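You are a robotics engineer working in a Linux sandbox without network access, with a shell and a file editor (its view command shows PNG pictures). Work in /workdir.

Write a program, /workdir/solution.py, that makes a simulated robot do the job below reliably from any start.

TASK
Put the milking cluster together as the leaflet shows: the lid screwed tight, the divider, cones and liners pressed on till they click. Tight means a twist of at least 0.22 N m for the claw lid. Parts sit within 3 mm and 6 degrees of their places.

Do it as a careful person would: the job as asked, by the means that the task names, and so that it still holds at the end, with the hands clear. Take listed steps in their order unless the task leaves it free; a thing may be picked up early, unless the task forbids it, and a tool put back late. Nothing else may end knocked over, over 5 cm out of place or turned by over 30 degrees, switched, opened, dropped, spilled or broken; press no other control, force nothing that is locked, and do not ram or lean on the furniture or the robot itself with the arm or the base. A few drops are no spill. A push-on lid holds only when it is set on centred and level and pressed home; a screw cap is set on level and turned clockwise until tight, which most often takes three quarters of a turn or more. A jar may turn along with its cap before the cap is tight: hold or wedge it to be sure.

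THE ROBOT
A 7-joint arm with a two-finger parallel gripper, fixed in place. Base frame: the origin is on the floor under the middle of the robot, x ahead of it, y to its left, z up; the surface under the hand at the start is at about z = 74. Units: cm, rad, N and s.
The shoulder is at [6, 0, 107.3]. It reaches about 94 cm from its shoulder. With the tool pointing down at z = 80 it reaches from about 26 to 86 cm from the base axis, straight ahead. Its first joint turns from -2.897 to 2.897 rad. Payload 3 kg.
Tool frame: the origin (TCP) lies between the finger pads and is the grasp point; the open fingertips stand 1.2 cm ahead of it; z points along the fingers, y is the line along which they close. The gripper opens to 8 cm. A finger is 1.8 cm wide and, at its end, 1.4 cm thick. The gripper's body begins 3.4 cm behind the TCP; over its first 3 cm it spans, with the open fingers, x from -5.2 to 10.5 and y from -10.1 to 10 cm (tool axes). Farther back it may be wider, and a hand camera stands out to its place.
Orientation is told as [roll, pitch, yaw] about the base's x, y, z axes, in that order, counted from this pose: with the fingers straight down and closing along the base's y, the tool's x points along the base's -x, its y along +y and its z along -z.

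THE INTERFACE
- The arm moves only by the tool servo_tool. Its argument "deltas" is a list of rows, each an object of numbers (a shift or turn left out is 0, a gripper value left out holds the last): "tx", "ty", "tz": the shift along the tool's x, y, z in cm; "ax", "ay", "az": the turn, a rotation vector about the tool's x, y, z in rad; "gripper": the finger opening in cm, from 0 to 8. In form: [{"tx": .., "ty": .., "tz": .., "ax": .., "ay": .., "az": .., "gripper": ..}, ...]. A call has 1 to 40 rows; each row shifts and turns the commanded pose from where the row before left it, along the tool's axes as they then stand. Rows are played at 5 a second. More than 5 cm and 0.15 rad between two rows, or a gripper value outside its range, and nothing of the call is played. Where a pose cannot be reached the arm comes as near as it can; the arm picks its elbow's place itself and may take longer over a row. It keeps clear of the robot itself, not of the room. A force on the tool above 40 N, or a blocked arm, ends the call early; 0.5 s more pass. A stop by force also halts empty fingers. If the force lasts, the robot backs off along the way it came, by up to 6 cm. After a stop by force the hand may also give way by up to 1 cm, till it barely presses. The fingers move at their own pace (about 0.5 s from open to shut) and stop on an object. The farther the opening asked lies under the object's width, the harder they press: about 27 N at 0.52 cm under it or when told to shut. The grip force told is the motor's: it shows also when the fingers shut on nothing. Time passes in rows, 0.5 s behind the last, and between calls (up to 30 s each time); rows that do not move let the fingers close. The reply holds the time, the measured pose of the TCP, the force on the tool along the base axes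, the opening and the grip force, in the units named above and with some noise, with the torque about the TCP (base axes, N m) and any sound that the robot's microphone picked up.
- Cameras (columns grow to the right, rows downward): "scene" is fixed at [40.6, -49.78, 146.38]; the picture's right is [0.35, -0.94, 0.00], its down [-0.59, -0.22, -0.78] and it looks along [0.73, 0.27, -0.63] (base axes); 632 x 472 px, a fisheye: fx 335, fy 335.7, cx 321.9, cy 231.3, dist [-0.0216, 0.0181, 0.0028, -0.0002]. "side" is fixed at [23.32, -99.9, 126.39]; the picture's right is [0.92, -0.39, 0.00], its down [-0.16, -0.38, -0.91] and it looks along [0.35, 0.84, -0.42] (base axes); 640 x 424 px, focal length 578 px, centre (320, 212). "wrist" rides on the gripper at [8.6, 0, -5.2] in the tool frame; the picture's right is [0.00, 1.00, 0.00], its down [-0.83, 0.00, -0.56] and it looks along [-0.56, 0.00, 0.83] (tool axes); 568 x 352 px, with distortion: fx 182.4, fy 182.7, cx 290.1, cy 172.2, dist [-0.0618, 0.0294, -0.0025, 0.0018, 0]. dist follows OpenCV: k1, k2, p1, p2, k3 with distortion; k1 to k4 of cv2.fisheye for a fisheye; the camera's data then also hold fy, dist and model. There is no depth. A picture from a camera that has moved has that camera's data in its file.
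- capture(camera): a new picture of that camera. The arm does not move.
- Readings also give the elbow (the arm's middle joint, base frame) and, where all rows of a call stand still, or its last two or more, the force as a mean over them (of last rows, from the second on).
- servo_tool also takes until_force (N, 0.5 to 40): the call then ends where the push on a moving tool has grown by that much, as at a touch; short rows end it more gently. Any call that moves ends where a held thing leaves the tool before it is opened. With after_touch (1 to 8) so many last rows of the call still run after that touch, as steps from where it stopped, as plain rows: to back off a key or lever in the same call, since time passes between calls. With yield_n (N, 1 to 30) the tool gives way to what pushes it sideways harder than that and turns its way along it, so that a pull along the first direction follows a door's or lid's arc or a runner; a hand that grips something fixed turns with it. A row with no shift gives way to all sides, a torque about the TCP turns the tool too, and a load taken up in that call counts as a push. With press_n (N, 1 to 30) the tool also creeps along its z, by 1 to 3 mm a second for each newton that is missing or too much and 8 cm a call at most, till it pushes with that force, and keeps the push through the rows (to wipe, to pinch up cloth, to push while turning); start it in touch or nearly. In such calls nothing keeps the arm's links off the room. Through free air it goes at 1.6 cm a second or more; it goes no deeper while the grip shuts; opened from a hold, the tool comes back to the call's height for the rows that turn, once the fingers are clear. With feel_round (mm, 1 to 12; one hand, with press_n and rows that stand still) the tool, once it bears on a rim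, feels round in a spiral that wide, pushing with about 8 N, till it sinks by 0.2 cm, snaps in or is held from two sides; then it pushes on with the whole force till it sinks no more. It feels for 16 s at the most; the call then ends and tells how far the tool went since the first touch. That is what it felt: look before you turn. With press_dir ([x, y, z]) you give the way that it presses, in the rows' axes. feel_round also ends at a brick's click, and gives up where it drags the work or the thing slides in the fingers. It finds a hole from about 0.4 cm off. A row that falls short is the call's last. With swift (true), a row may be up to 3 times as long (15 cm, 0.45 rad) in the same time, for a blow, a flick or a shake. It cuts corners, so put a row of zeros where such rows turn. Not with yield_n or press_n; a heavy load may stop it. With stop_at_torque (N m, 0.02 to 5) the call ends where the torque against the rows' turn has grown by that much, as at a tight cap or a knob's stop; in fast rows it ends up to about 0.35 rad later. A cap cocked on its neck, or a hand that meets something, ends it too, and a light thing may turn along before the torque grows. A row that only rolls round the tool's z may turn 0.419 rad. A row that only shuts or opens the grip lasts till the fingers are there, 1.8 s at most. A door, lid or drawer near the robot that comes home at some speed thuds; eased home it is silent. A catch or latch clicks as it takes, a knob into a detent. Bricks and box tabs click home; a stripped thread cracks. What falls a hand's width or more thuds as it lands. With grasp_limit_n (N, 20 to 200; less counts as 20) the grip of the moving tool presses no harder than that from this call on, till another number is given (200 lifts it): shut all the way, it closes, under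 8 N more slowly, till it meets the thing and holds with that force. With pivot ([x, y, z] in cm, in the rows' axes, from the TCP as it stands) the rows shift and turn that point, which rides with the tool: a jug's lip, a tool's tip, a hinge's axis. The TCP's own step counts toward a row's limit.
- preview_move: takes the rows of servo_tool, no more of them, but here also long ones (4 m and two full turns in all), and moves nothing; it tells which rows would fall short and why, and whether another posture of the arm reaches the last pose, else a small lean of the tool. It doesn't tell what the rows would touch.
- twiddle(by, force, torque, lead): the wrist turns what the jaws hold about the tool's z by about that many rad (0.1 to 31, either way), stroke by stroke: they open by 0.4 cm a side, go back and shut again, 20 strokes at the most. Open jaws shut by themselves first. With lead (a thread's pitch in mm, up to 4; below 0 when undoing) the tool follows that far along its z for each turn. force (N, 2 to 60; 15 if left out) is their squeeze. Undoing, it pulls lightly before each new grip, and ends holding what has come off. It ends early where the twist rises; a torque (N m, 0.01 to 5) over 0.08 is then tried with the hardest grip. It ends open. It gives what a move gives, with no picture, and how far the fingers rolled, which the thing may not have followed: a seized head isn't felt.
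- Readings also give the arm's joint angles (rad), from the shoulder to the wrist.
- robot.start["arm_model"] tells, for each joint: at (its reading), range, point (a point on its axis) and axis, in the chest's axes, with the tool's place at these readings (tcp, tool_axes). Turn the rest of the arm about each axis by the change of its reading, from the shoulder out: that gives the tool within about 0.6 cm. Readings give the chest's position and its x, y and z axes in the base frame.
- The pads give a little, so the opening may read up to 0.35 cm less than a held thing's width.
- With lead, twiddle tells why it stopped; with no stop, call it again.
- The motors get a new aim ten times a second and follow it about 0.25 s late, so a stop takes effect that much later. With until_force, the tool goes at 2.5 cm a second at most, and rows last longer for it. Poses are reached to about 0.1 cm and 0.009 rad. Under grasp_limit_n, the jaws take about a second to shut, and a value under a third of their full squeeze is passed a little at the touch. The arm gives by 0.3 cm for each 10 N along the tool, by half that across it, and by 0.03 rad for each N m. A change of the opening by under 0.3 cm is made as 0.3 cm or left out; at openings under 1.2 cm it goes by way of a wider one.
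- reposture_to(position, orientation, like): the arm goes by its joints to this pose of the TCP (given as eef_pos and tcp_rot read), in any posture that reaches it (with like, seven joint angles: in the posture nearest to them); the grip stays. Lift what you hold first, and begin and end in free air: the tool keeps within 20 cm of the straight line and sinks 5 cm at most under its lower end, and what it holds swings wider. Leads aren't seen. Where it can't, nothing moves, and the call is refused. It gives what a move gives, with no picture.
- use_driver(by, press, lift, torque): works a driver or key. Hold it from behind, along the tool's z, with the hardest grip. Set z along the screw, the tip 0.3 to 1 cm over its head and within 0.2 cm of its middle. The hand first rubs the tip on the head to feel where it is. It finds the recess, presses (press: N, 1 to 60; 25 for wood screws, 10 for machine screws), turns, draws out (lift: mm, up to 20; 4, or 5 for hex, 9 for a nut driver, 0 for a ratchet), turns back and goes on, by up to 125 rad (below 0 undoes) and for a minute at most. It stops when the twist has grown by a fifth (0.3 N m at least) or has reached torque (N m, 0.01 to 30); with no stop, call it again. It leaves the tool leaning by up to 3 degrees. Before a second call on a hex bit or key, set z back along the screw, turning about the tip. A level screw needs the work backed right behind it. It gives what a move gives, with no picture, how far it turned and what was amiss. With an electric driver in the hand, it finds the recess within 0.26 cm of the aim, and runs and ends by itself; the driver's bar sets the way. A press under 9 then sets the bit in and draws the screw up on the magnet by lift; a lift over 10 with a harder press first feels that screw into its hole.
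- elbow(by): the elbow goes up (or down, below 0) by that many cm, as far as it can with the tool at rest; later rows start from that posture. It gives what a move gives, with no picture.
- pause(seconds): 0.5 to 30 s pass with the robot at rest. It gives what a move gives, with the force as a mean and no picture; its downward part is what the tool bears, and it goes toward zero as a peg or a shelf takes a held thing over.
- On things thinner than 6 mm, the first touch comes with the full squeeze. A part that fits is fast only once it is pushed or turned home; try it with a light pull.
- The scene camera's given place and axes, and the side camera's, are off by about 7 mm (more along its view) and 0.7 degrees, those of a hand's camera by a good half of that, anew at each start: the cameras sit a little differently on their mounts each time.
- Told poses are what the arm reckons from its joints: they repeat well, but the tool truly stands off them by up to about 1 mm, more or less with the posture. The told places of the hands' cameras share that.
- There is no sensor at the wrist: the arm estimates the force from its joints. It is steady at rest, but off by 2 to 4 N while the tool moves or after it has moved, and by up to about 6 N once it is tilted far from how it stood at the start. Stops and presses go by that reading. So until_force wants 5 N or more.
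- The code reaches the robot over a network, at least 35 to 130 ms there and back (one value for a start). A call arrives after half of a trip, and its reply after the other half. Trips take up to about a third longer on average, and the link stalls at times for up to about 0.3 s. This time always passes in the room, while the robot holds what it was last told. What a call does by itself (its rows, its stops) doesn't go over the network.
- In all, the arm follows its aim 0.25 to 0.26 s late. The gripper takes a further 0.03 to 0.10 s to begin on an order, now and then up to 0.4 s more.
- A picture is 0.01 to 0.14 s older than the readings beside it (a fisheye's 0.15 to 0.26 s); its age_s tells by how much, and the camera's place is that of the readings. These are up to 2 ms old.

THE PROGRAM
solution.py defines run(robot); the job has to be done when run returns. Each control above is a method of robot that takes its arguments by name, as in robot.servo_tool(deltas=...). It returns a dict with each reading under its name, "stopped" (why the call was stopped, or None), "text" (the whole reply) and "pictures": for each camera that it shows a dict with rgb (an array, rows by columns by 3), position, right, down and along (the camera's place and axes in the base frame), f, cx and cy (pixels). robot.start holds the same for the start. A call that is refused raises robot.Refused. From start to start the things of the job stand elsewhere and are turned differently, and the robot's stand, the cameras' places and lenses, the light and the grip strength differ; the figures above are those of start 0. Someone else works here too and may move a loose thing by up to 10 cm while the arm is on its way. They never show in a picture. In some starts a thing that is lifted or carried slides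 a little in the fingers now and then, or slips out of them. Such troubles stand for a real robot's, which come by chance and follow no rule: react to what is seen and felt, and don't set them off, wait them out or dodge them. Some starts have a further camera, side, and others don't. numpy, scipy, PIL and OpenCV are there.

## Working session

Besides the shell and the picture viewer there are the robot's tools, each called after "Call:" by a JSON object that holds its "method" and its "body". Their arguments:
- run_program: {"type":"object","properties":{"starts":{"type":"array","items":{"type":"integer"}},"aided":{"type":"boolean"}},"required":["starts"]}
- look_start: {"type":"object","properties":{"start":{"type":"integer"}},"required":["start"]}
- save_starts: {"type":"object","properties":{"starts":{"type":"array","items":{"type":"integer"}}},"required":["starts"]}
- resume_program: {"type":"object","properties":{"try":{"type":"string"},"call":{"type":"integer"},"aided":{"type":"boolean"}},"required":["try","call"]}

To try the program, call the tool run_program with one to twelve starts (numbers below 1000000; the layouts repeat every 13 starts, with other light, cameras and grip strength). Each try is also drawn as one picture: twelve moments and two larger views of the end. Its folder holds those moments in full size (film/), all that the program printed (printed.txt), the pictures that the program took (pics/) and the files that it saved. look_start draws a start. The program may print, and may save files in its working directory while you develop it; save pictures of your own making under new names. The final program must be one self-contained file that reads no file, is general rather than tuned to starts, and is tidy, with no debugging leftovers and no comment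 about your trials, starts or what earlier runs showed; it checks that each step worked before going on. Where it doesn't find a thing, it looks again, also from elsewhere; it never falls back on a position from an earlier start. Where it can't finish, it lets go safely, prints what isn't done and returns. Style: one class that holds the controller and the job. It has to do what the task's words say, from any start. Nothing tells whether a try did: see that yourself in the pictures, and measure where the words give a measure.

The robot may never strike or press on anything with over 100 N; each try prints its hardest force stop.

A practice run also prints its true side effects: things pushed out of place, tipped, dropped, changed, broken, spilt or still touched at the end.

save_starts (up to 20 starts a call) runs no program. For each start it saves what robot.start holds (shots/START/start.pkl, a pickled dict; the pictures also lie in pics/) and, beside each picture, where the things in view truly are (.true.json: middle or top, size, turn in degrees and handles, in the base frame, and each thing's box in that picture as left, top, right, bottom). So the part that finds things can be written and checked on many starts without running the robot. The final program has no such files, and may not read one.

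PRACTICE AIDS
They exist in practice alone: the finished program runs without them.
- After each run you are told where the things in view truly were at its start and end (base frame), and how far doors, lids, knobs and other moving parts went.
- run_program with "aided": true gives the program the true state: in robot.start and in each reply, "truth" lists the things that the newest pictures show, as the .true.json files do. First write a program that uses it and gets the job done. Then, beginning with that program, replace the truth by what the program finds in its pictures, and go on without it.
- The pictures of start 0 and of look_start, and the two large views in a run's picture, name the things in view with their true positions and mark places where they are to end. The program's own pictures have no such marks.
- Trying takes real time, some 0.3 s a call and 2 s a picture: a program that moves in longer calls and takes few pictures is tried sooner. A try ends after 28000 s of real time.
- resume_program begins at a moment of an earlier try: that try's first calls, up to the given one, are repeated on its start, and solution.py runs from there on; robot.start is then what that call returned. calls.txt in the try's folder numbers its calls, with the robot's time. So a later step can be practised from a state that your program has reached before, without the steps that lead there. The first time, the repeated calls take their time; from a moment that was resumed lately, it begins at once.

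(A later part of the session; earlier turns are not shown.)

Call:
{"method": "run_program", "body": {"starts": [47,49,44,42], "aided": true}}

```text
start 47: the program ran to its end; ended at 1053 s after 746 calls; force stops 0; side effects: none; picture: runs/029_start47/film.png
truly, at the start (base frame, cm): valve ball middle [70.2, 29.1, 75.0], turned 52.0 degrees; claw seal middle [78.0, 50.0, 75.8], turned -90.0 degrees; teat cup shell middle [66.1, -34.6, 79.9], turned -132.0 degrees; teat cup shell middle [57.7, -3.3, 79.9], turned 81.0 degrees; teat cup shell middle [48.5, -11.3, 79.9], turned 69.0 degrees; teat cup shell middle [58.4, -16.0, 79.9], turned 9.0 degrees; claw lid middle [57.5, 23.1, 76.3], turned 139.0 degrees; air divider middle [60.7, 42.6, 75.1], turned -117.0 degrees; amber sight cone middle [47.5, 33.1, 76.1], turned -63.0 degrees; teat cup liner middle [73.7, 8.4, 77.3], turned -47.0 degrees; amber sight cone middle [81.0, 20.7, 76.1], turned -151.0 degrees; teat cup liner middle [88.1, -25.1, 76.1], turned -36.0 degrees; amber sight cone middle [66.2, 63.7, 76.1], turned 84.0 degrees; teat cup liner middle [77.2, 1.5, 76.1], turned -134.0 degrees; amber sight cone middle [47.8, 49.2, 76.1], turned 92.0 degrees; teat cup liner middle [50.9, -25.9, 76.1], turned 177.0 degrees
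truly, at the end (base frame, cm): valve ball middle [67.0, 11.9, 77.2], turned -178.0 degrees; claw seal middle [67.0, 12.0, 78.7], turned 19.0 degrees; teat cup shell middle [66.2, -11.9, 79.9], turned -122.0 degrees; teat cup shell middle [57.7, -3.3, 79.9], turned 81.0 degrees; teat cup shell middle [48.5, -11.3, 79.9], turned 69.0 degrees; teat cup shell middle [51.1, 41.5, 79.9], turned 34.0 degrees; claw lid middle [67.0, 12.0, 80.9], turned -50.0 degrees; air divider middle [71.1, -22.4, 75.1], turned 101.0 degrees; amber sight cone middle [47.5, 33.1, 76.1], turned -63.0 degrees; teat cup liner middle [56.8, 33.9, 76.1], turned 75.0 degrees; amber sight cone middle [81.0, 20.7, 76.1], turned -151.0 degrees; teat cup liner middle [88.1, -25.1, 76.1], turned -36.0 degrees; amber sight cone middle [66.2, 63.7, 76.1], turned 84.0 degrees; teat cup liner middle [58.5, 53.7, 76.1], turned 115.0 degrees; amber sight cone middle [47.8, 49.2, 76.1], turned 92.0 degrees; teat cup liner middle [50.9, -25.9, 76.1], turned 177.0 degrees

start 49: the program ran to its end; ended at 1994 s after 1494 calls; force stops 0; side effects: none; picture: runs/029_start49/film.png
truly, at the start (base frame, cm): valve ball middle [60.8, 46.4, 75.0], turned 60.0 degrees; claw seal middle [77.7, 45.3, 75.8], turned -87.0 degrees; teat cup shell middle [66.7, -25.0, 79.9], turned -74.0 degrees; teat cup shell middle [55.8, 2.5, 79.9], turned -68.0 degrees; teat cup shell middle [62.8, -35.1, 79.9], turned -43.0 degrees; teat cup shell middle [82.3, -45.9, 79.9], turned 9.0 degrees; claw lid middle [67.6, 15.7, 76.5], turned -172.0 degrees; air divider middle [80.4, 4.1, 75.1], turned 41.0 degrees; amber sight cone middle [51.7, 26.9, 76.1], turned -90.0 degrees; teat cup liner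 middle [62.1, -10.7, 76.1], turned -162.0 degrees; amber sight cone middle [44.8, 43.7, 76.1], turned -32.0 degrees; teat cup liner middle [65.6, -43.8, 76.1], turned 46.0 degrees; amber sight cone middle [66.1, 53.9, 76.1], turned -52.0 degrees; teat cup liner middle [54.0, -38.6, 76.1], turned -108.0 degrees; amber sight cone middle [63.5, 40.0, 76.1], turned -83.0 degrees; teat cup liner middle [55.8, -26.7, 76.1], turned 167.0 degrees
truly, at the end (base frame, cm): valve ball middle [67.0, 6.9, 77.2], turned -76.0 degrees; claw seal middle [67.0, 7.0, 78.7], turned -162.0 degrees; teat cup shell middle [60.0, 13.4, 86.4], turned -91.0 degrees; teat cup shell middle [41.1, 39.9, 76.5], turned 92.0 degrees; teat cup shell middle [72.9, 13.3, 86.4], turned -88.0 degrees; teat cup shell middle [72.8, 0.5, 86.4], turned -89.0 degrees; claw lid middle [67.0, 7.0, 80.9], turned 162.0 degrees; air divider middle [67.0, 7.0, 83.0], turned -177.0 degrees; amber sight cone middle [60.6, 0.6, 80.2], turned 137.0 degrees; teat cup liner middle [62.1, -10.7, 76.1], turned -162.0 degrees; amber sight cone middle [73.4, 0.6, 80.2], turned -143.0 degrees; teat cup liner middle [65.6, -43.8, 76.1], turned 46.0 degrees; amber sight cone middle [60.6, 13.4, 80.2], turned -138.0 degrees; teat cup liner middle [54.0, -38.6, 76.1], turned -108.0 degrees; amber sight cone middle [73.4, 13.4, 80.2], turned -113.0 degrees; teat cup liner middle [55.8, -26.7, 76.1], turned 167.0 degrees

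start 44: the program ran to its end; ended at 1474 s after 1029 calls; force stops 0; side effects: wj glass2 is still touched; picture: runs/029_start44/film.png
truly, at the start (base frame, cm): valve ball middle [78.3, 3.6, 75.0], turned -169.0 degrees; claw seal middle [76.8, 31.2, 75.8], turned -85.0 degrees; teat cup shell middle [67.1, -27.2, 79.9], turned 171.0 degrees; teat cup shell middle [43.4, -25.5, 79.9], turned -160.0 degrees; teat cup shell middle [52.3, -11.3, 79.9], turned -124.0 degrees; teat cup shell middle [57.2, -53.2, 79.9], turned -75.0 degrees; claw lid middle [79.9, 11.9, 76.8], turned -116.0 degrees; air divider middle [67.3, 42.1, 75.1], turned 166.0 degrees; amber sight cone middle [53.6, 21.4, 76.1], turned -120.0 degrees; teat cup liner middle [79.3, -11.2, 76.2], turned -42.0 degrees; amber sight cone middle [42.3, -5.7, 76.1], turned 25.0 degrees; teat cup liner middle [83.9, -45.7, 76.1], turned -64.0 degrees; amber sight cone middle [62.7, 10.4, 76.1], turned 32.0 degrees; teat cup liner middle [66.3, -41.9, 76.1], turned -125.0 degrees; amber sight cone middle [67.4, 26.8, 76.1], turned -108.0 degrees; teat cup liner middle [53.2, -42.8, 76.1], turned -126.0 degrees
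truly, at the end (base frame, cm): valve ball middle [66.9, -8.1, 77.2], turned 164.0 degrees; claw seal middle [67.0, -8.0, 78.7], turned -154.0 degrees; teat cup shell middle [67.1, -27.2, 79.9], turned 171.0 degrees; teat cup shell middle [43.4, -25.5, 79.9], turned -160.0 degrees; teat cup shell middle [55.2, -30.4, 79.9], turned -156.0 degrees; teat cup shell middle [57.2, -53.2, 79.9], turned -75.0 degrees; claw lid middle [67.0, -8.0, 80.9], turned -19.0 degrees; air divider middle [67.0, -8.0, 83.0], turned -179.0 degrees; amber sight cone middle [73.4, -1.6, 80.2], turned -123.0 degrees; teat cup liner middle [51.7, 37.4, 76.1], turned -31.0 degrees; amber sight cone middle [58.2, 31.4, 75.8], turned 121.0 degrees; teat cup liner middle [83.9, -45.7, 76.1], turned -64.0 degrees; amber sight cone middle [64.3, 15.5, 83.7], turned 7.0 degrees; teat cup liner middle [66.3, -41.9, 76.1], turned -125.0 degrees; amber sight cone middle [73.4, -14.4, 80.2], turned -107.0 degrees; teat cup liner middle [53.2, -42.8, 76.1], turned -126.0 degrees

start 42: the program ran to its end; ended at 2647 s after 1717 calls; force stops 0; side effects: wj glass0 is still touched; picture: runs/029_start42/film.png
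truly, at the start (base frame, cm): valve ball middle [53.3, 46.2, 75.0], turned -71.0 degrees; claw seal middle [77.7, 39.3, 75.8], turned -92.0 degrees; teat cup shell middle [75.5, -49.7, 79.9], turned 105.0 degrees; teat cup shell middle [54.3, -11.0, 79.9], turned 165.0 degrees; teat cup shell middle [54.3, -26.1, 79.9], turned 85.0 degrees; teat cup shell middle [62.6, -44.2, 79.9], turned -3.0 degrees; claw lid middle [79.1, 20.1, 76.8], turned 15.0 degrees; air divider middle [81.4, 4.2, 75.1], turned 51.0 degrees; amber sight cone middle [60.5, 25.0, 76.1], turned -52.0 degrees; teat cup liner middle [64.7, 23.7, 76.1], turned 153.0 degrees; amber sight cone middle [54.9, 53.5, 76.1], turned 117.0 degrees; teat cup liner middle [79.4, -8.7, 76.1], turned -153.0 degrees; amber sight cone middle [80.4, 11.4, 76.1], turned 79.0 degrees; teat cup liner middle [70.2, -24.6, 76.3], turned -19.0 degrees; amber sight cone middle [67.3, 34.5, 76.1], turned -91.0 degrees; teat cup liner middle [66.8, -34.9, 76.1], turned -169.0 degrees
truly, at the end (base frame, cm): valve ball middle [67.0, 2.1, 77.2], turned -61.0 degrees; claw seal middle [67.1, 2.0, 78.7], turned 173.0 degrees; teat cup shell middle [75.5, -49.7, 79.9], turned 105.0 degrees; teat cup shell middle [54.3, -11.0, 79.9], turned 165.0 degrees; teat cup shell middle [54.3, -26.1, 79.9], turned 85.0 degrees; teat cup shell middle [60.7, -41.5, 79.9], turned 7.0 degrees; claw lid middle [67.0, 2.0, 80.9], turned -23.0 degrees; air divider middle [67.0, 2.0, 83.0], turned 3.0 degrees; amber sight cone middle [71.3, 29.6, 83.8], turned -108.0 degrees; teat cup liner middle [58.8, 22.8, 76.1], turned -46.0 degrees; amber sight cone middle [73.4, -4.4, 80.2], turned 107.0 degrees; teat cup liner middle [56.5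, 35.0, 76.1], turned 105.0 degrees; amber sight cone middle [60.9, -29.0, 76.1], turned 126.0 degrees; teat cup liner middle [70.2, -24.6, 76.3], turned -19.0 degrees; amber sight cone middle [73.4, 8.4, 80.2], turned -103.0 degrees; teat cup liner middle [54.6, 49.1, 76.1], turned 5.0 degrees
```

```bash
cd /workdir; cat lg.sh; for s in 47 49 44 42; do echo == $s; ./lg.sh 029_start$s 'DROP|TROUBLE|Giving|Not done|Trace|Error' 40 130; done
```

```text
#!/bin/sh
# lg.sh RUN [grep pattern] [max lines] [width]
d=$(ls -d /workdir/runs/*$1* | tail -1); grep -E "${2:-.}" $d/log.txt | head -${3:-80} | cut -c1-${4:-200}
== 47
 244 c172 p30 DROP ball
 246 c173 p30 TROUBLE the ball slipped out [ 64.76 -24.12  74.  ] p [64.76, -24.12, 83.01] F [-1.0, 0.3, 0.3] g 7.98/0.1  
 488 c359 p56 DROP seal
 489 c360 p56 TROUBLE the seal slipped out [ 64.77 -26.1   74.  ] p [64.77, -26.1, 83.03] F [-1.0, -0.8, 1.1] g 7.98/0.1  
 531 c395 p63 TROUBLE the seal is not where it was [ 68.55 -24.78  74.2 ] p [67.61, -27.34, 78.77] F [-2.1, -1.3, -0.1] g 2.37/0.0
 746 c568 p84 DROP lid
 747 c569 p84 TROUBLE the lid slipped out [ 64.75 -24.12  74.  ] p [64.75, -24.12, 82.97] F [-0.3, 1.8, -0.2] g 7.96/0.0  
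 969 c714 p102 DROP divider
 971 c715 p102 TROUBLE the divider slipped out [ 64.73 -24.1   74.  ] p [64.73, -24.1, 83.01] F [0.6, 0.0, -0.3] g 7.98/0.0  
1011 c740 p107 TROUBLE there is no room to slide the rack None p [72.48, -21.96, 86.77] F [-0.3, -1.2, 0.5] g 7.98/0.1  
1019 c741 p107 TROUBLE there is no room to slide the rack None p [72.48, -21.96, 86.77] F [-0.3, -1.3, 0.6] g 7.98/0.1  
1025 c742 p107 TROUBLE there is no room to slide the rack None p [72.48, -21.96, 86.76] F [-0.2, -1.3, 0.5] g 7.98/0.1  
1031 c743 p107 TROUBLE there is no room to slide the rack None p [72.48, -21.96, 86.76] F [-0.3, -1.4, 0.6] g 7.98/0.1  
1038 c744 p107 TROUBLE there is no room to slide the rack None p [72.48, -21.96, 86.76] F [-0.4, -1.4, 0.8] g 7.98/0.1  
1044 c745 p107 TROUBLE there is no room to slide the rack None p [72.48, -21.96, 86.76] F [-0.4, -1.3, 0.7] g 7.98/0.0  
1044 c745 p107 Giving up: there is no room to slide the rack.
1053 c746 p107 Not done: 1 divider, 4 cone, 4 shell, 4 liner not properly in place.
== 49
 139 c91 p20 DROP ball
 141 c92 p20 TROUBLE the ball slipped out [54.02 37.96 74.  ] p [54.02, 37.96, 83.04] F [0.4, 0.0, 0.3] g 7.99/0.0  
 261 c183 p31 DROP seal
 262 c184 p31 TROUBLE the seal slipped out [54.01 37.98 74.  ] p [54.01, 37.98, 83.05] F [-0.4, -1.2, 0.8] g 7.99/0.0  
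 486 c359 p52 DROP lid
 488 c360 p52 TROUBLE the lid slipped out [64.08 30.   74.  ] p [64.08, 30.0, 83.67] F [0.3, -1.1, 1.2] g 7.99/0.1  
 664 c462 p65 DROP divider
 665 c463 p65 TROUBLE the divider slipped out [63.99 29.95 74.  ] p [63.99, 29.95, 83.01] F [1.3, -0.2, -0.5] g 7.96/0.1  
 918 c642 p97 DROP cone
 920 c643 p97 TROUBLE the cone slipped out [54.02 29.94 74.  ] p [54.02, 29.94, 83.01] F [-0.4, 0.0, 0.6] g 7.99/0.1  
 983 c693 p104 DROP cone
 985 c694 p104 TROUBLE the cone slipped out [55.96 33.95 74.  ] p [55.96, 33.95, 83.01] F [0.2, -1.9, 1.7] g 7.99/0.0  
1341 c988 p135 DROP shell
1343 c989 p135 TROUBLE the shell slipped out [58.  29.9 74. ] p [58.0, 29.9, 90.03] F [-1.4, -2.0, 0.8] g 7.99/0.0  
1868 c1402 p191 TROUBLE no shell can be taken [88.13 -6.06 76.19] p [55.4, 7.51, 99.8] F [0.1, 0.5, 0.4] g 6.32/0.1  
1890 c1418 p194 TROUBLE no shell can be taken [87.95 -6.13 76.19] p [83.2, -16.43, 97.14] F [-0.7, -1.0, 1.1] g 7.99/0.1  
1910 c1433 p197 TROUBLE no shell can be taken [87.94 -6.14 76.26] p [83.04, -16.56, 97.18] F [-0.3, -1.2, -0.1] g 7.99/0.0  
1930 c1448 p200 TROUBLE no shell can be taken [87.94 -6.15 76.23] p [82.95, -16.56, 97.2] F [0.0, -0.8, -0.1] g 7.99/0.0  
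1949 c1463 p203 TROUBLE no shell can be taken [87.94 -6.16 76.22] p [82.99, -16.51, 97.21] F [0.5, -1.1, 0.4] g 7.99/0.0  
1969 c1478 p206 TROUBLE no shell can be taken [87.96 -6.16 76.21] p [82.98, -16.54, 97.2] F [0.3, -0.5, 1.0] g 7.99/0.1  
1989 c1493 p209 TROUBLE no shell can be taken [87.95 -6.16 76.33] p [83.0, -16.53, 97.22] F [-0.7, -0.5, 0.6] g 7.99/0.0  
1989 c1493 p209 Giving up: no shell can be taken.
1994 c1494 p209 Not done: 1 shell, 4 liner not properly in place.
== 44
 213 c140 p27 DROP ball
 215 c141 p27 TROUBLE the ball slipped out [ 55.47 -30.75  74.  ] p [55.47, -30.75, 83.04] F [0.5, 2.1, 0.9] g 8.01/0.1  
 336 c229 p38 DROP seal
 338 c230 p38 TROUBLE the seal slipped out [ 55.5  -30.73  74.  ] p [55.5, -30.73, 82.98] F [1.4, -0.7, 0.3] g 7.99/0.0  
 380 c263 p45 TROUBLE the seal is not where it was [ 57.36 -32.77  74.2 ] p [55.98, -30.38, 78.78] F [-0.5, 0.6, 0.9] g 2.4/0.0  
 418 c293 p51 TROUBLE the seal is not where it was [ 54.1  -23.4   74.47] p [55.45, -25.1, 83.74] F [0.1, -1.2, 0.1] g 2.4/0.2  
 648 c470 p75 DROP lid
 650 c471 p75 TROUBLE the lid slipped out [59.51 31.31 74.  ] p [59.51, 31.31, 82.97] F [0.7, 0.3, 0.9] g 8.01/0.0  
 811 c570 p88 DROP divider
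 812 c571 p88 TROUBLE the divider slipped out [59.53 31.21 74.  ] p [59.53, 31.21, 83.03] F [-0.2, 0.3, -0.5] g 7.99/0.1  
 947 c675 p101 DROP cone
 948 c676 p101 TROUBLE the cone slipped out [63.51 17.24 74.  ] p [63.51, 17.24, 82.98] F [1.3, 1.0, -0.7] g 7.97/0.0  
1008 c719 p108 DROP cone
1009 c720 p108 TROUBLE the cone slipped out [59.53 31.27 74.  ] p [59.53, 31.27, 83.0] F [0.4, 1.5, -0.9] g 7.97/0.0  
1210 c872 p123 TROUBLE the fingers missed the cone [63.36 15.93 75.73] p [63.22, 14.31, 76.75] F [-0.2, 0.1, 0.6] g 3.38/41.8  
1238 c894 p127 TROUBLE the cone is not where it was [63.4  15.37 75.55] p [63.92, 7.23, 81.38] F [0.4, 0.6, 0.4] g 4.78/0.0  
1264 c915 p131 TROUBLE the cone is not where it was [63.52 15.35 75.49] p [64.2, 7.08, 81.02] F [1.2, 0.6, -0.1] g 4.78/0.0  
1307 c936 p135 TROUBLE the cone is not where it was [63.61 15.38 75.36] p [63.99, 7.66, 81.66] F [-0.3, 0.1, 0.4] g 4.78/0.1  
1347 c955 p139 TROUBLE the cone is not where it was [63.73 15.38 75.36] p [64.24, 11.44, 84.07] F [-0.2, 0.3, 0.5] g 4.78/0.1  
1404 c990 p144 TROUBLE the fingers missed the cone [64.41 16.58 75.48] p [64.4, 14.86, 76.42] F [1.4, 0.6, -0.7] g 3.4/41.9  
1469 c1028 p149 TROUBLE the fingers missed the cone [64.34 15.81 75.67] p [64.42, 14.17, 76.65] F [0.7, -0.2, 0.6] g 3.35/41.9  
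1469 c1028 p149 Giving up: the fingers missed the cone.
1473 c1029 p149 Not done: 2 cone, 4 shell, 4 liner not properly in place.
== 42
 207 c137 p25 DROP ball
 209 c138 p25 TROUBLE the ball slipped out [64.59 47.07 74.  ] p [64.59, 47.07, 83.06] F [-0.7, -0.2, -0.3] g 7.95/0.0  
 330 c228 p36 DROP seal
 332 c229 p36 TROUBLE the seal slipped out [64.57 47.11 74.  ] p [64.57, 47.11, 83.05] F [3.5, -1.7, -2.1] g 8.01/0.1  
 499 c360 p52 DROP lid
 500 c361 p52 TROUBLE the lid slipped out [64.58 47.06 74.  ] p [64.58, 47.06, 83.03] F [0.6, 0.3, -2.0] g 7.95/0.2  
 533 c388 p58 TROUBLE the lid is not where it was [65.73 47.32 76.  ] p [65.69, 47.32, 83.39] F [2.4, -2.2, -0.1] g 7.95/0.1  
 754 c526 p76 DROP divider
 756 c527 p76 TROUBLE the divider slipped out [ 54.57 -36.95  74.  ] p [54.57, -36.95, 82.99] F [1.5, -1.4, -0.7] g 8.01/0.0  
1013 c694 p119 TROUBLE no divider can be taken [ 54.21 -40.14  74.72] p [52.72, -40.01, 86.44] F [3.1, -2.2, -0.6] g 8.01/0.0  
1336 c925 p157 DROP cone
1338 c926 p157 TROUBLE the cone slipped out [ 54.57 -36.9   74.  ] p [54.57, -36.9, 83.02] F [-0.2, 0.0, -1.3] g 8.01/0.1  
1404 c975 p164 DROP cone
1406 c976 p164 TROUBLE the cone slipped out [60.62 31.03 74.  ] p [60.62, 31.03, 83.01] F [0.9, -1.3, -3.8] g 7.98/0.1  
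1833 c1263 p202 TROUBLE the liner is not where it was [64.78 23.83 75.92] p [67.49, 25.46, 80.2] F [1.3, -0.8, -2.6] g 7.45/0.1  
2110 c1406 p222 TROUBLE the fingers missed the cone [71.88 30.02 76.  ] p [70.42, 30.13, 75.87] F [-1.8, -1.1, -2.7] g 3.42/30.8  
2176 c1444 p227 TROUBLE the fingers missed the cone [72.3  30.73 75.63] p [70.9, 30.68, 75.5] F [-0.1, -0.6, -1.4] g 3.5/30.9  
2259 c1491 p234 TROUBLE the fingers missed the cone [72.05 30.2  75.7 ] p [70.58, 30.36, 75.69] F [-0.5, -0.9, -3.5] g 3.42/30.8  
2433 c1598 p258 TROUBLE the fingers missed the cone [71.76 30.04 75.78] p [70.31, 30.23, 75.78] F [-0.2, 0.0, -2.3] g 3.44/31.3  
2497 c1633 p263 TROUBLE the fingers missed the cone [71.94 30.74 75.67] p [70.35, 30.75, 75.87] F [-0.6, -1.5, -1.6] g 3.47/31.3  
2577 c1678 p270 TROUBLE the fingers missed the cone [71.82 29.34 75.69] p [70.49, 29.65, 75.66] F [-0.7, -0.1, -3.2] g 3.42/31.4  
2642 c1716 p275 TROUBLE the fingers missed the cone [71.84 29.37 75.56] p [70.25, 29.81, 75.85] F [-1.2, 0.3, -1.8] g 3.42/31.0  
2642 c1716 p275 Giving up: the fingers missed the cone.
2646 c1717 p275 Not done: 2 cone, 4 shell, 4 liner not properly in place.
```

```bash
cd /workdir && awk '$1>=1009 && $1<=1270' runs/029_start44/log.txt | cut -c1-220 | grep -v push | head -50
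```

```text
1009 c720 p108 TROUBLE the cone slipped out [59.53 31.27 74.  ] p [59.53, 31.27, 83.0] F [0.4, 1.5, -0.9] g 7.97/0.0  
1026 c734 p111   on seat? cone [73.9  -1.14 80.35] t18 y-180 e0.18 c0.00 m0.00
1026 c734 p111   on seat? cone [ 73.42 -14.38  80.65] t0 y180 e0.00 c0.00 m0.00
1026 c734 p111   on seat? cone [60.62 -1.17 80.79] t14 y180 e0.32 c0.00 m0.00
1026 c734 p111   on seat? cone [ 60.62 -14.37  80.65] t0 y180 e0.00 c0.00 m0.00
1026 c734 p111   found cone [58.26 31.42 75.89] t105 y174 e0.77 c0.55 m0.92
1040 c744 p113   confirm cone [58.25 31.49 75.82] t108 y173 e0.71 c0.66 m0.67 | true-est [-0.05 -0.09 -0.02] tilt 105 yaw 121 [0.54 0.57 0.66 0.67]
1040 c744 p113 plan cone [53.62 21.33 76.15] t0 y-0 e0.85 c0.92 m0.96 seat cost 0.1 w2.7 d0.4 lean0 tilt0 []
1047 c750 p114   track cone [53.62 21.43 76.15] t0 y-0 e0.75 c0.91 m0.96 shift 0.09 turn 0.0 | true-est [-0.02 -0.03 -0.05] tilt 0 yaw -120
1054 c756 p115   track cone [53.58 21.45 76.15] t0 y-0 e0.78 c0.62 m0.96 shift 0.05 turn 0.0 | true-est [ 0.02 -0.05 -0.05] tilt 0 yaw -120
1066 c766 p115   gripped p [53.54, 21.53, 77.84] F [0.2, -0.1, -0.3] g 2.58/42.1  
1068 c767 p115   lifted [0. 0. 8.] p [53.53, 21.46, 85.84] F [-0.1, 0.5, -0.8] g 2.58/41.3  
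1080 c776 p116   hold cone e0.77 [ 0.08  0.   -0.13] across 0.03 [0.7 1.2 0. ] | true-est [ 0.   -0.09  0.  ] tilt 1 yaw -124
1094 c790 p116   lowered 0.11 p [73.46, -1.48, 81.95] F [-3.4, -0.2, 7.0] g 2.58/41.3   | true-est [-0.04 -0.04  0.04] tilt 0 yaw -123
1104 c799 p117   inspect cone [73.41 -1.5  79.97] t4 y75 e0.82 c0.83 m0.96 [-0.02  0.09 -0.18] | true-est [-0.01 -0.1   0.23] tilt 0 yaw -123
1104 c799 p117 plan cone [67.48 26.79 76.15] t0 y-0 e0.88 c0.56 m1.06 seat cost 0.1 w2.7 d0.4 lean0 tilt0 []
1112 c805 p118   track cone [67.39 26.84 76.15] t0 y-0 e0.75 c0.87 m1.06 shift 0.12 turn 0.0 | true-est [ 0.01 -0.04 -0.05] tilt 0 yaw -108
1119 c811 p119   track cone [67.37 26.82 76.15] t0 y-0 e0.73 c0.65 m1.06 shift 0.02 turn 0.0 | true-est [ 0.03 -0.02 -0.05] tilt 0 yaw -108
1129 c819 p119   gripped p [67.39, 26.85, 77.98] F [-0.5, 0.6, 0.7] g 2.58/41.8  
1131 c820 p119   lifted [0. 0. 8.] p [67.39, 26.88, 85.95] F [-1.2, -1.5, -1.5] g 2.58/42.3  
1143 c829 p120   hold cone e0.66 [ 0.12  0.01 -0.2 ] across 0.05 [0.6 1.6 0. ] | true-est [-0.02 -0.11  0.09] tilt 0 yaw -108
1158 c844 p120   lowered 0.11 p [73.44, -14.38, 82.1] F [-4.5, 3.1, 12.4] g 2.58/42.2   | true-est [-0.03 -0.04  0.04] tilt 0 yaw -107
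1167 c852 p121   inspect cone [ 73.49 -14.65  80.4 ] t4 y120 e0.78 c0.74 m1.06 [ 0.07 -0.27  0.25] | true-est [-0.09  0.25 -0.2 ] tilt 0 yaw -107
1167 c852 p121 plan cone [63.43 15.5  75.73] t75 y-94 e0.74 c0.79 m0.78 spare cost 4.5 w2.7 d0.7 lean-56 tilt19 []
1193 c858 p122   track cone [63.37 15.67 75.73] t75 y-95 e0.76 c0.62 m0.78 shift 0.19 turn -0.9 | true-est [ 0.03 -0.17 -0.03] tilt 75 yaw 14
1199 c863 p123   track cone [63.36 15.93 75.73] t75 y-94 e0.73 c0.33 m0.78 shift 0.26 turn 0.5 | true-est [ 0.04 -0.43 -0.03] tilt 75 yaw 14
1210 c872 p123   gripped p [63.22, 14.31, 76.75] F [-0.2, 0.1, 0.6] g 3.38/41.8  
1210 c872 p123 TROUBLE the fingers missed the cone [63.36 15.93 75.73] p [63.22, 14.31, 76.75] F [-0.2, 0.1, 0.6] g 3.38/41.8  
1231 c889 p126 plan cone [63.4  15.37 75.55] t67 y-86 e0.46 c0.43 m0.78 seat cost 2.2 w2.7 d0.4 lean16 tilt52 []
1238 c894 p127   track cone [63.8  15.27 75.55] t67 y-91 e0.25 c0.50 m0.78 shift 0.41 turn -5.2 | true-est [0.6  0.33 0.15] tilt 75 yaw 8
1238 c894 p127 TROUBLE the cone is not where it was [63.4  15.37 75.55] p [63.92, 7.23, 81.38] F [0.4, 0.6, 0.4] g 4.78/0.0  
1256 c909 p130 plan cone [63.52 15.35 75.49] t70 y-86 e0.44 c0.46 m0.78 seat cost 3.2 w2.7 d0.4 lean16 tilt54 []
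1264 c915 p131   track cone [63.74 15.38 75.49] t70 y-86 e0.26 c0.51 m0.78 shift 0.22 turn 0.1 | true-est [0.66 0.22 0.21] tilt 75 yaw 8
1264 c915 p131 TROUBLE the cone is not where it was [63.52 15.35 75.49] p [64.2, 7.08, 81.02] F [1.2, 0.6, -0.1] g 4.78/0.0  
```

```bash
cd /workdir && awk '$1>=1400 && $1<=2200' runs/029_start42/log.txt | cut -c1-220 | grep -vE 'push|lifted|on seat' | head -70
```

```text
1401 c973 p164   gripped p [60.54, 25.14, 77.92] F [0.8, -2.8, -1.2] g 2.66/31.0  
1404 c975 p164 DROP cone
1406 c976 p164 TROUBLE the cone slipped out [60.62 31.03 74.  ] p [60.62, 31.03, 83.01] F [0.9, -1.3, -3.8] g 7.98/0.1  
1422 c990 p167   found cone [71.48 30.04 75.73] t102 y172 e0.64 c0.43 m0.69
1438 c1000 p169   confirm cone [71.71 30.08 75.68] t115 y169 e0.60 c0.38 m0.47 | true-est [-0.21 -0.18  0.12] tilt 105 yaw -109 [0.45 0.46 0.46 0.47]
1438 c1000 p169 plan cone [67.29 34.53 76.15] t0 y-0 e0.73 c0.66 m1.12 seat cost 0.1 w2.7 d0.4 lean-8 tilt8 []
1444 c1006 p170   track cone [67.21 34.58 76.15] t0 y-0 e0.61 c0.95 m1.12 shift 0.09 turn -0.0 | true-est [ 0.09 -0.08 -0.05] tilt 0 yaw -91
1451 c1012 p171   track cone [67.21 34.59 76.15] t0 y-0 e0.58 c0.64 m1.12 shift 0.01 turn 0.0 | true-est [ 0.09 -0.09 -0.05] tilt 0 yaw -91
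1463 c1022 p171   gripped p [67.27, 34.63, 77.98] F [1.5, -0.3, -0.3] g 2.6/30.8  
1475 c1032 p172   hold cone e0.59 [-0.18  0.01  0.26] across 0.06 [0.1 2.9 0. ] | true-est [-0.   -0.12 -0.03] tilt 0 yaw -101
1490 c1046 p172   lowered 0.13 p [73.5, 8.59, 82.11] F [-3.1, -0.5, 7.9] g 2.6/31.0   | true-est [-0.06 -0.12  0.02] tilt 0 yaw -102
1500 c1055 p173   inspect cone [73.46  8.67 79.44] t4 y60 e0.64 c0.94 m1.12 [ 0.07  0.2  -0.71] | true-est [-0.06 -0.27  0.76] tilt 0 yaw -103
1520 c1071 p176   inspect cone [73.35  8.48 80.11] t3 y60 e0.59 c0.53 m1.12 [-0.04  0.01 -0.04] | true-est [ 0.05 -0.08  0.09] tilt 0 yaw -103
1520 c1071 p176 plan cone [54.84 53.49 76.15] t0 y0 e0.74 c0.77 m1.11 seat cost 0.1 w2.7 d0.4 lean0 tilt0 []
1528 c1077 p177   track cone [54.87 53.44 76.15] t0 y0 e0.44 c0.41 m1.11 shift 0.05 turn 0.0 | true-est [ 0.03  0.06 -0.05] tilt 0 yaw 117
1536 c1083 p178   track cone [54.81 53.46 76.15] t0 y0 e0.47 c0.31 m1.11 shift 0.06 turn 0.0 | true-est [ 0.09  0.04 -0.05] tilt 0 yaw 117
1542 c1087 p178   gripped p [54.78, 53.48, 77.91] F [1.8, -2.3, -0.5] g 2.58/31.1  
1556 c1097 p179   hold cone e0.59 [0.07 0.   0.03] across 0.07 [0.3 2.1 0. ] | true-est [ 0.02 -0.05 -0.05] tilt 0 yaw 107
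1573 c1111 p179   lowered 0.13 p [73.41, -4.34, 82.03] F [-1.9, -0.1, 5.8] g 2.58/31.2   | true-est [-0.02 -0.04  0.02] tilt 0 yaw 107
1581 c1119 p180   inspect cone [73.31 -4.46 80.02] t6 y90 e0.73 c0.64 m1.11 [-0.07 -0.13 -0.13] | true-est [0.09 0.06 0.18] tilt 0 yaw 107
1581 c1119 p180 plan cone [ 58.94 -35.86  75.73] t73 y8 e0.64 c0.67 m0.66 spare cost 5.6 w2.7 d0.7 lean40 tilt33 ['shell', 'liner']
1581 c1119 p180 clear shell [ 62.71 -43.55  79.9 ] t0 y-98 e0.75 c0.75 m0.97 n7
1581 c1119 p180 plan shell [ 62.71 -43.55  79.9 ] t0 y-98 e0.75 c0.75 m0.97 n7 spare cost 0.1 w4.3 d0.0 lean0 tilt0 []
1600 c1123 p181   track shell [ 62.61 -43.58  79.9 ] t0 y-92 e0.76 c0.76 m0.97 n7 shift 0.10 turn 6.7 | true-est [ 0.01 -0.07 -0.  ] tilt 0 yaw -3
1608 c1129 p182   track shell [ 62.59 -43.59  79.9 ] t0 y-93 e0.63 c0.63 m0.97 n7 shift 0.02 turn -1.1 | true-est [ 0.03 -0.06 -0.  ] tilt 0 yaw -3
1620 c1139 p182   gripped p [62.56, -43.62, 84.32] F [-0.7, 0.3, -1.6] g 4.31/30.9  
1626 c1145 p183   hold shell e0.75 [-0.07 -0.02  0.09] across 0.03 [ 0.4 -0.1  0.3] | true-est [ 0.   -0.07 -0.06] tilt 0 yaw 0
1641 c1156 p185   set down shell [ 54.62 -46.93  79.9 ] t0 y-90 e0.66 c0.66 m0.97 n6 | true-est [-0.02 -0.12  0.  ] tilt 0 yaw 0
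1641 c1156 p185 plan cone [ 58.94 -35.86  75.73] t73 y8 e0.64 c0.67 m0.66 spare cost 6.1 w2.7 d0.7 lean40 tilt33 ['liner']
1641 c1156 p185 clear liner [ 66.9  -34.63  75.94] t77 y9 e0.77 c0.83 m1.15
1641 c1156 p185 plan liner [ 66.9  -34.63  75.94] t77 y9 e0.77 c0.83 m1.15 spare cost 1.5 w5.4 d0.7 lean-104 tilt28 []
1664 c1162 p186   track liner [ 66.69 -34.72  75.94] t77 y9 e0.89 c0.97 m1.15 shift 0.23 turn -0.2 | true-est [0.11 0.02 0.16] tilt 77 yaw 173
1671 c1168 p187   track liner [ 66.65 -34.73  75.94] t77 y9 e0.72 c0.99 m1.15 shift 0.04 turn -0.1 | true-est [0.15 0.03 0.16] tilt 77 yaw 173
1680 c1175 p187   gripped p [69.64, -34.24, 77.39] F [-0.8, -0.9, -3.9] g 3.58/28.9  
1694 c1183 p188   hold liner e0.79 [ 0.07 -0.1  -0.26] across 0.26 [-0.3  0.8  1.2] | true-est [-0.03 -0.    0.15] tilt 79 yaw 0
1694 c1183 p188   SLID
1705 c1192 p190   set down liner [54.66 49.25 75.81] t78 y46 e0.83 c0.94 m1.15 | true-est [-0.06 -0.15  0.29] tilt 77 yaw 5
1705 c1192 p190 plan cone [ 58.94 -35.86  75.73] t73 y8 e0.64 c0.67 m0.66 spare cost 7.3 w2.7 d0.7 lean40 tilt33 []
1725 c1198 p191   track cone [ 58.97 -35.85  75.73] t73 y7 e0.61 c0.61 m0.66 shift 0.02 turn -0.2 | true-est [-0.07 -0.15 -0.03] tilt 75 yaw 77
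1732 c1203 p192   track cone [ 58.92 -35.84  75.73] t73 y7 e0.55 c0.62 m0.66 shift 0.05 turn -0.1 | true-est [-0.02 -0.16 -0.03] tilt 75 yaw 77
1740 c1209 p192   gripped p [60.59, -35.51, 76.73] F [1.4, -2.6, -0.5] g 2.63/31.0  
1749 c1216 p193   hold cone e0.50 [ 0.08 -0.02  0.03] across 0.08 [ 0.3  2.2 -0.3] | true-est [ 0.09  0.02 -0.01] tilt 3 yaw 125
1766 c1229 p195   set down cone [ 60.87 -28.94  76.15] t0 y90 e0.65 c0.45 m0.66 | true-est [ 0.03 -0.06 -0.05] tilt 0 yaw 126
1781 c1241 p198   found cone [ 60.92 -28.9   76.15] t0 y0 e0.71 c0.85 m1.18
1794 c1251 p200   confirm cone [ 60.93 -28.9   76.61] t179 y-50 e0.69 c0.98 m0.83 | true-est [-0.03 -0.1  -0.51] tilt 0 yaw 126 [0.78 0.78 0.82 0.83]
1794 c1251 p200 plan cone [71.71 30.08 75.68] t115 y169 e0.60 c0.38 m0.47 spare cost 9.7 w2.7 d0.4 lean-96 tilt19 ['liner', 'shell']
1794 c1251 p200 clear liner [64.77 23.75 75.92] t76 y31 e0.80 c0.74 m1.14
1794 c1251 p200 plan liner [64.77 23.75 75.92] t76 y31 e0.80 c0.74 m1.14 spare cost 0.3 w5.4 d0.0 lean80 tilt4 []
1825 c1257 p201   track liner [64.78 23.83 75.92] t76 y30 e0.69 c0.95 m1.14 shift 0.09 turn -0.1 | true-est [-0.08 -0.13  0.18] tilt 77 yaw 153
1833 c1263 p202   track liner [64.75 23.85 75.92] t76 y30 e0.34 c0.97 m1.14 shift 0.03 turn -0.5 | true-est [-0.05 -0.15  0.18] tilt 77 yaw 153
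1833 c1263 p202 TROUBLE the liner is not where it was [64.78 23.83 75.92] p [67.49, 25.46, 80.2] F [1.3, -0.8, -2.6] g 7.45/0.1  
1850 c1277 p205 plan cone [71.67 29.89 76.  ] t115 y168 e0.57 c0.41 m0.47 spare cost 12.6 w2.7 d0.7 lean64 tilt51 ['liner']
1850 c1277 p205 clear liner [64.77 23.79 76.  ] t75 y30 e0.82 c0.81 m1.14
1850 c1277 p205 plan liner [64.77 23.79 76.  ] t75 y30 e0.82 c0.81 m1.14 spare cost 0.5 w5.4 d0.0 lean64 tilt15 []
1883 c1282 p206   track liner [64.74 23.81 76.  ] t75 y30 e0.80 c0.88 m1.14 shift 0.04 turn -0.1 | true-est [-0.04 -0.11  0.1 ] tilt 77 yaw 153
1890 c1288 p207   track liner [64.75 23.86 76.  ] t75 y30 e0.69 c0.99 m1.14 shift 0.05 turn -0.3 | true-est [-0.05 -0.16  0.1 ] tilt 77 yaw 153
1902 c1298 p207   gripped p [67.63, 25.59, 76.87] F [2.8, -2.2, -0.2] g 3.64/28.3  
1913 c1305 p208   hold liner e0.84 [ 0.35  0.01 -0.23] across 0.32 [-0.   2.2  0. ] | true-est [0.25 0.13 0.12] tilt 80 yaw -49
1913 c1305 p208   SLID
1929 c1317 p210   set down liner [58.75 22.83 76.09] t76 y-155 e0.69 c0.78 m1.14 | true-est [ 0.05 -0.03  0.01] tilt 77 yaw -46
1929 c1317 p210 plan cone [71.67 29.89 76.  ] t115 y168 e0.57 c0.41 m0.47 spare cost 9.4 w2.7 d0.4 lean-88 tilt27 ['liner']
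1929 c1317 p210 clear liner [56.55 37.54 75.9 ] t77 y-145 e0.77 c0.82 m1.12
1929 c1317 p210 plan liner [56.55 37.54 75.9 ] t77 y-145 e0.77 c0.82 m1.12 spare cost 0.1 w5.4 d0.0 lean-80 tilt3 []
1958 c1321 p211   track liner [56.66 37.56 75.9 ] t77 y-145 e0.78 c0.98 m1.12 shift 0.12 turn 0.2 | true-est [-0.16 -0.16  0.2 ] tilt 77 yaw 107
1965 c1327 p212   track liner [56.62 37.6  75.9 ] t77 y-144 e0.53 c0.99 m1.12 shift 0.06 turn 0.4 | true-est [-0.12 -0.2   0.2 ] tilt 77 yaw 107
1977 c1337 p212   gripped p [53.79, 35.69, 76.66] F [0.9, -1.7, -0.2] g 3.64/27.8  
1981 c1341 p213   hold liner e0.81 [ 0.1  -0.11  0.04] across 0.13 [0.3 1.8 1.3] | true-est [-0.09 -0.09  0.17] tilt 78 yaw 107
1992 c1350 p215   set down liner [56.55 35.12 76.17] t78 y33 e0.64 c0.78 m1.12 | true-est [-0.05 -0.12 -0.07] tilt 77 yaw 105
1992 c1350 p215 plan cone [71.67 29.89 76.  ] t115 y168 e0.57 c0.41 m0.47 spare cost 9.7 w2.7 d0.4 lean-88 tilt27 ['shell']
1992 c1350 p215 clear shell [ 54.62 -46.85  79.9 ] t0 y-92 e0.68 c0.68 m0.97 n6
```

```bash
cd /workdir && awk '$1>=1341 && $1<=1890' runs/029_start49/log.txt | cut -c1-200 | grep -E 'found|confirm|forget|TROUBLE|plan' | head -20; echo; awk '$1>=754 && $1<=1340' runs/029_start42/log.txt | cut -c1-200 | grep -E 'found|confirm|forget|TROUBLE|plan|set down|hold' | head -30; echo; awk '$1>=969' runs/029_start47/log.txt | cut -c1-200 | head -12
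```

```text
1343 c989 p135 TROUBLE the shell slipped out [58.  29.9 74. ] p [58.0, 29.9, 90.03] F [-1.4, -2.0, 0.8] g 7.99/0.0  
1360 c1003 p138   found shell [56.59 26.46 76.64] t89 y-98 e0.63 c0.63 m0.87 n7
1375 c1012 p140   confirm shell [57.3  26.09 76.14] t90 y161 e0.72 c0.72 m0.74 n6 | true-est [ 0.06  0.03 -0.22] tilt 90 yaw -31 [0.29 0.29 0.32 0.74]
1375 c1012 p140 plan shell [ 63.16 -34.71  79.9 ] t0 y-135 e0.79 c0.79 m1.13 n35 seat cost 0.2 w4.3 d0.0 lean0 tilt0 []
1467 c1085 p149 plan shell [ 82.15 -45.45  79.9 ] t0 y-82 e0.78 c0.78 m1.09 n24 spare cost 3.8 w4.3 d0.0 lean-32 tilt32 []
1530 c1131 p157   found shell [53.92 41.82 79.9 ] t0 y-26 e0.84 c0.84 m1.11 n16
1543 c1140 p159   confirm shell [53.9  41.85 79.9 ] t0 y-34 e0.80 c0.80 m0.89 n4 | true-est [ 0.14  0.16 -0.  ] tilt 0 yaw 64 [0.4  0.49 0.88 0.89]
1543 c1140 p159 plan shell [53.9  41.85 79.9 ] t0 y-34 e0.80 c0.80 m0.89 n4 seat cost 0.2 w4.3 d0.0 lean0 tilt0 []
1697 c1264 p174 plan shell [57.28 26.03 76.21] t90 y148 e0.75 c0.75 m0.74 n6 spare cost 5.0 w4.3 d0.0 lean-96 tilt11 []
1745 c1303 p179 plan shell [58.38 29.11 79.9 ] t0 y-121 e0.70 c0.70 m0.74 n7 seat cost 0.1 w4.3 d0.0 lean0 tilt0 []
1868 c1402 p191 TROUBLE no shell can be taken [88.13 -6.06 76.19] p [55.4, 7.51, 99.8] F [0.1, 0.5, 0.4] g 6.32/0.1  
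1890 c1418 p194 TROUBLE no shell can be taken [87.95 -6.13 76.19] p [83.2, -16.43, 97.14] F [-0.7, -1.0, 1.1] g 7.99/0.1  

 756 c527 p76 TROUBLE the divider slipped out [ 54.57 -36.95  74.  ] p [54.57, -36.95, 82.99] F [1.5, -1.4, -0.7] g 8.01/0.0  
 774 c541 p79   found divider [ 54.22 -40.    74.95] t7 y-29 e0.77 c0.75 m1.05 n58
 794 c551 p81   confirm divider [ 54.17 -40.09  74.69] t168 y179 e0.00 c0.65 m0.82 n10 | true-est [ 0.03 -0.11  0.41] tilt 0 yaw -28 [0.63 0.77 0.78 0.82]
 867 c612 p98   found divider [ 54.22 -40.12  74.82] t4 y62 e0.74 c0.77 m1.13 n75
 905 c623 p100   confirm divider [ 54.23 -40.11  74.56] t170 y-177 e0.00 c0.59 m0.83 n7 | true-est [-0.03 -0.09  0.54] tilt 0 yaw -28 [0.61 0.73 0.74 0.83]
 978 c685 p117   found divider [ 54.23 -40.07  74.87] t5 y63 e0.72 c0.67 m1.13 n97
1013 c694 p119   confirm divider [ 54.21 -40.14  74.72] t169 y-132 e0.69 c0.62 m0.86 n9 | true-est [-0.01 -0.06  0.38] tilt 0 yaw -28 [0.61 0.74 0.74 0.86]
1013 c694 p119 TROUBLE no divider can be taken [ 54.21 -40.14  74.72] p [52.72, -40.01, 86.44] F [3.1, -2.2, -0.6] g 8.01/0.0  
1030 c707 p122   forget divider [ 54.18 -40.25  74.73] t167 y-168 e0.00 c0.77 m0.86 n9
1030 c707 p122   found divider [ 54.17 -40.11  74.86] t5 y58 e0.71 c0.77 m0.96 n38
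1056 c717 p124   confirm divider [ 54.22 -40.15  74.67] t170 y-138 e0.00 c0.57 m0.78 n5 | true-est [-0.02 -0.05  0.43] tilt 0 yaw -28 [0.57 0.74 0.74 0.78]
1128 c778 p141   found divider [ 54.17 -40.15  74.95] t7 y57 e0.68 c0.74 m1.06 n70
1166 c789 p143   confirm divider [ 54.19 -40.12  74.89] t5 y57 e0.75 c0.65 m0.87 n31 | true-est [ 0.01 -0.08  0.21] tilt 0 yaw -28 [0.53 0.74 0.79 0.87]
1166 c789 p143 plan divider [ 54.19 -40.12  74.89] t5 y57 e0.75 c0.65 m0.87 n31 seat cost 0.1 w2.6 d0.7 lean8 tilt5 []
1202 c816 p146   hold divider e0.32 [ 0.59  0.01 -0.48] across 0.04 [-0.3  0.9  1.8] | true-est [-0.04 -0.04  0.22] tilt 5 yaw 2
1304 c900 p155 plan cone [80.42 11.51 76.15] t0 y-0 e0.75 c0.57 m0.99 seat cost 0.1 w2.7 d0.4 lean0 tilt0 []
1338 c926 p157 TROUBLE the cone slipped out [ 54.57 -36.9   74.  ] p [54.57, -36.9, 83.02] F [-0.2, 0.0, -1.3] g 8.01/0.1  

 969 c714 p102 DROP divider
 971 c715 p102 TROUBLE the divider slipped out [ 64.73 -24.1   74.  ] p [64.73, -24.1, 83.01] F [0.6, 0.0, -0.3] g 7.98/0.0  
 989 c730 p105   on seat? divider [67.04 12.   83.5 ] t0 y-180 e0.00 c0.00 m0.00 n0
 989 c730 p105   found divider [ 71.19 -22.42  75.19] t179 y-2 e0.86 c0.80 m1.25 n127
1011 c740 p107   confirm divider [ 71.12 -22.45  75.19] t178 y-123 e0.86 c0.85 m1.07 n75 | true-est [-0.02  0.05 -0.09] tilt 180 yaw 101 [0.83 0.83 1.07 1.07]
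1011 c740 p107 plan divider [ 71.12 -22.45  75.19] t178 y-123 e0.86 c0.85 m1.07 n75 spare cost 24.0 w2.6 d0.4 lean-160 tilt19 ['rack']
1011 c740 p107 clear rack [ 78.16 -17.48  77.98] t0 y-0 e0.67 c0.67 m0.87
1011 c740 p107 TROUBLE there is no room to slide the rack None p [72.48, -21.96, 86.77] F [-0.3, -1.2, 0.5] g 7.98/0.1  
1019 c741 p107 plan divider [ 71.12 -22.45  75.19] t178 y-123 e0.86 c0.85 m1.07 n75 spare cost 24.0 w2.6 d0.4 lean-160 tilt19 ['rack']
1019 c741 p107 clear rack [ 78.16 -17.48  77.98] t0 y-0 e0.67 c0.67 m0.87
1019 c741 p107 TROUBLE there is no room to slide the rack None p [72.48, -21.96, 86.77] F [-0.3, -1.3, 0.6] g 7.98/0.1  
1025 c742 p107 plan divider [ 71.12 -22.45  75.19] t178 y-123 e0.86 c0.85 m1.07 n75 spare cost 24.0 w2.6 d0.4 lean-160 tilt19 ['rack']
```

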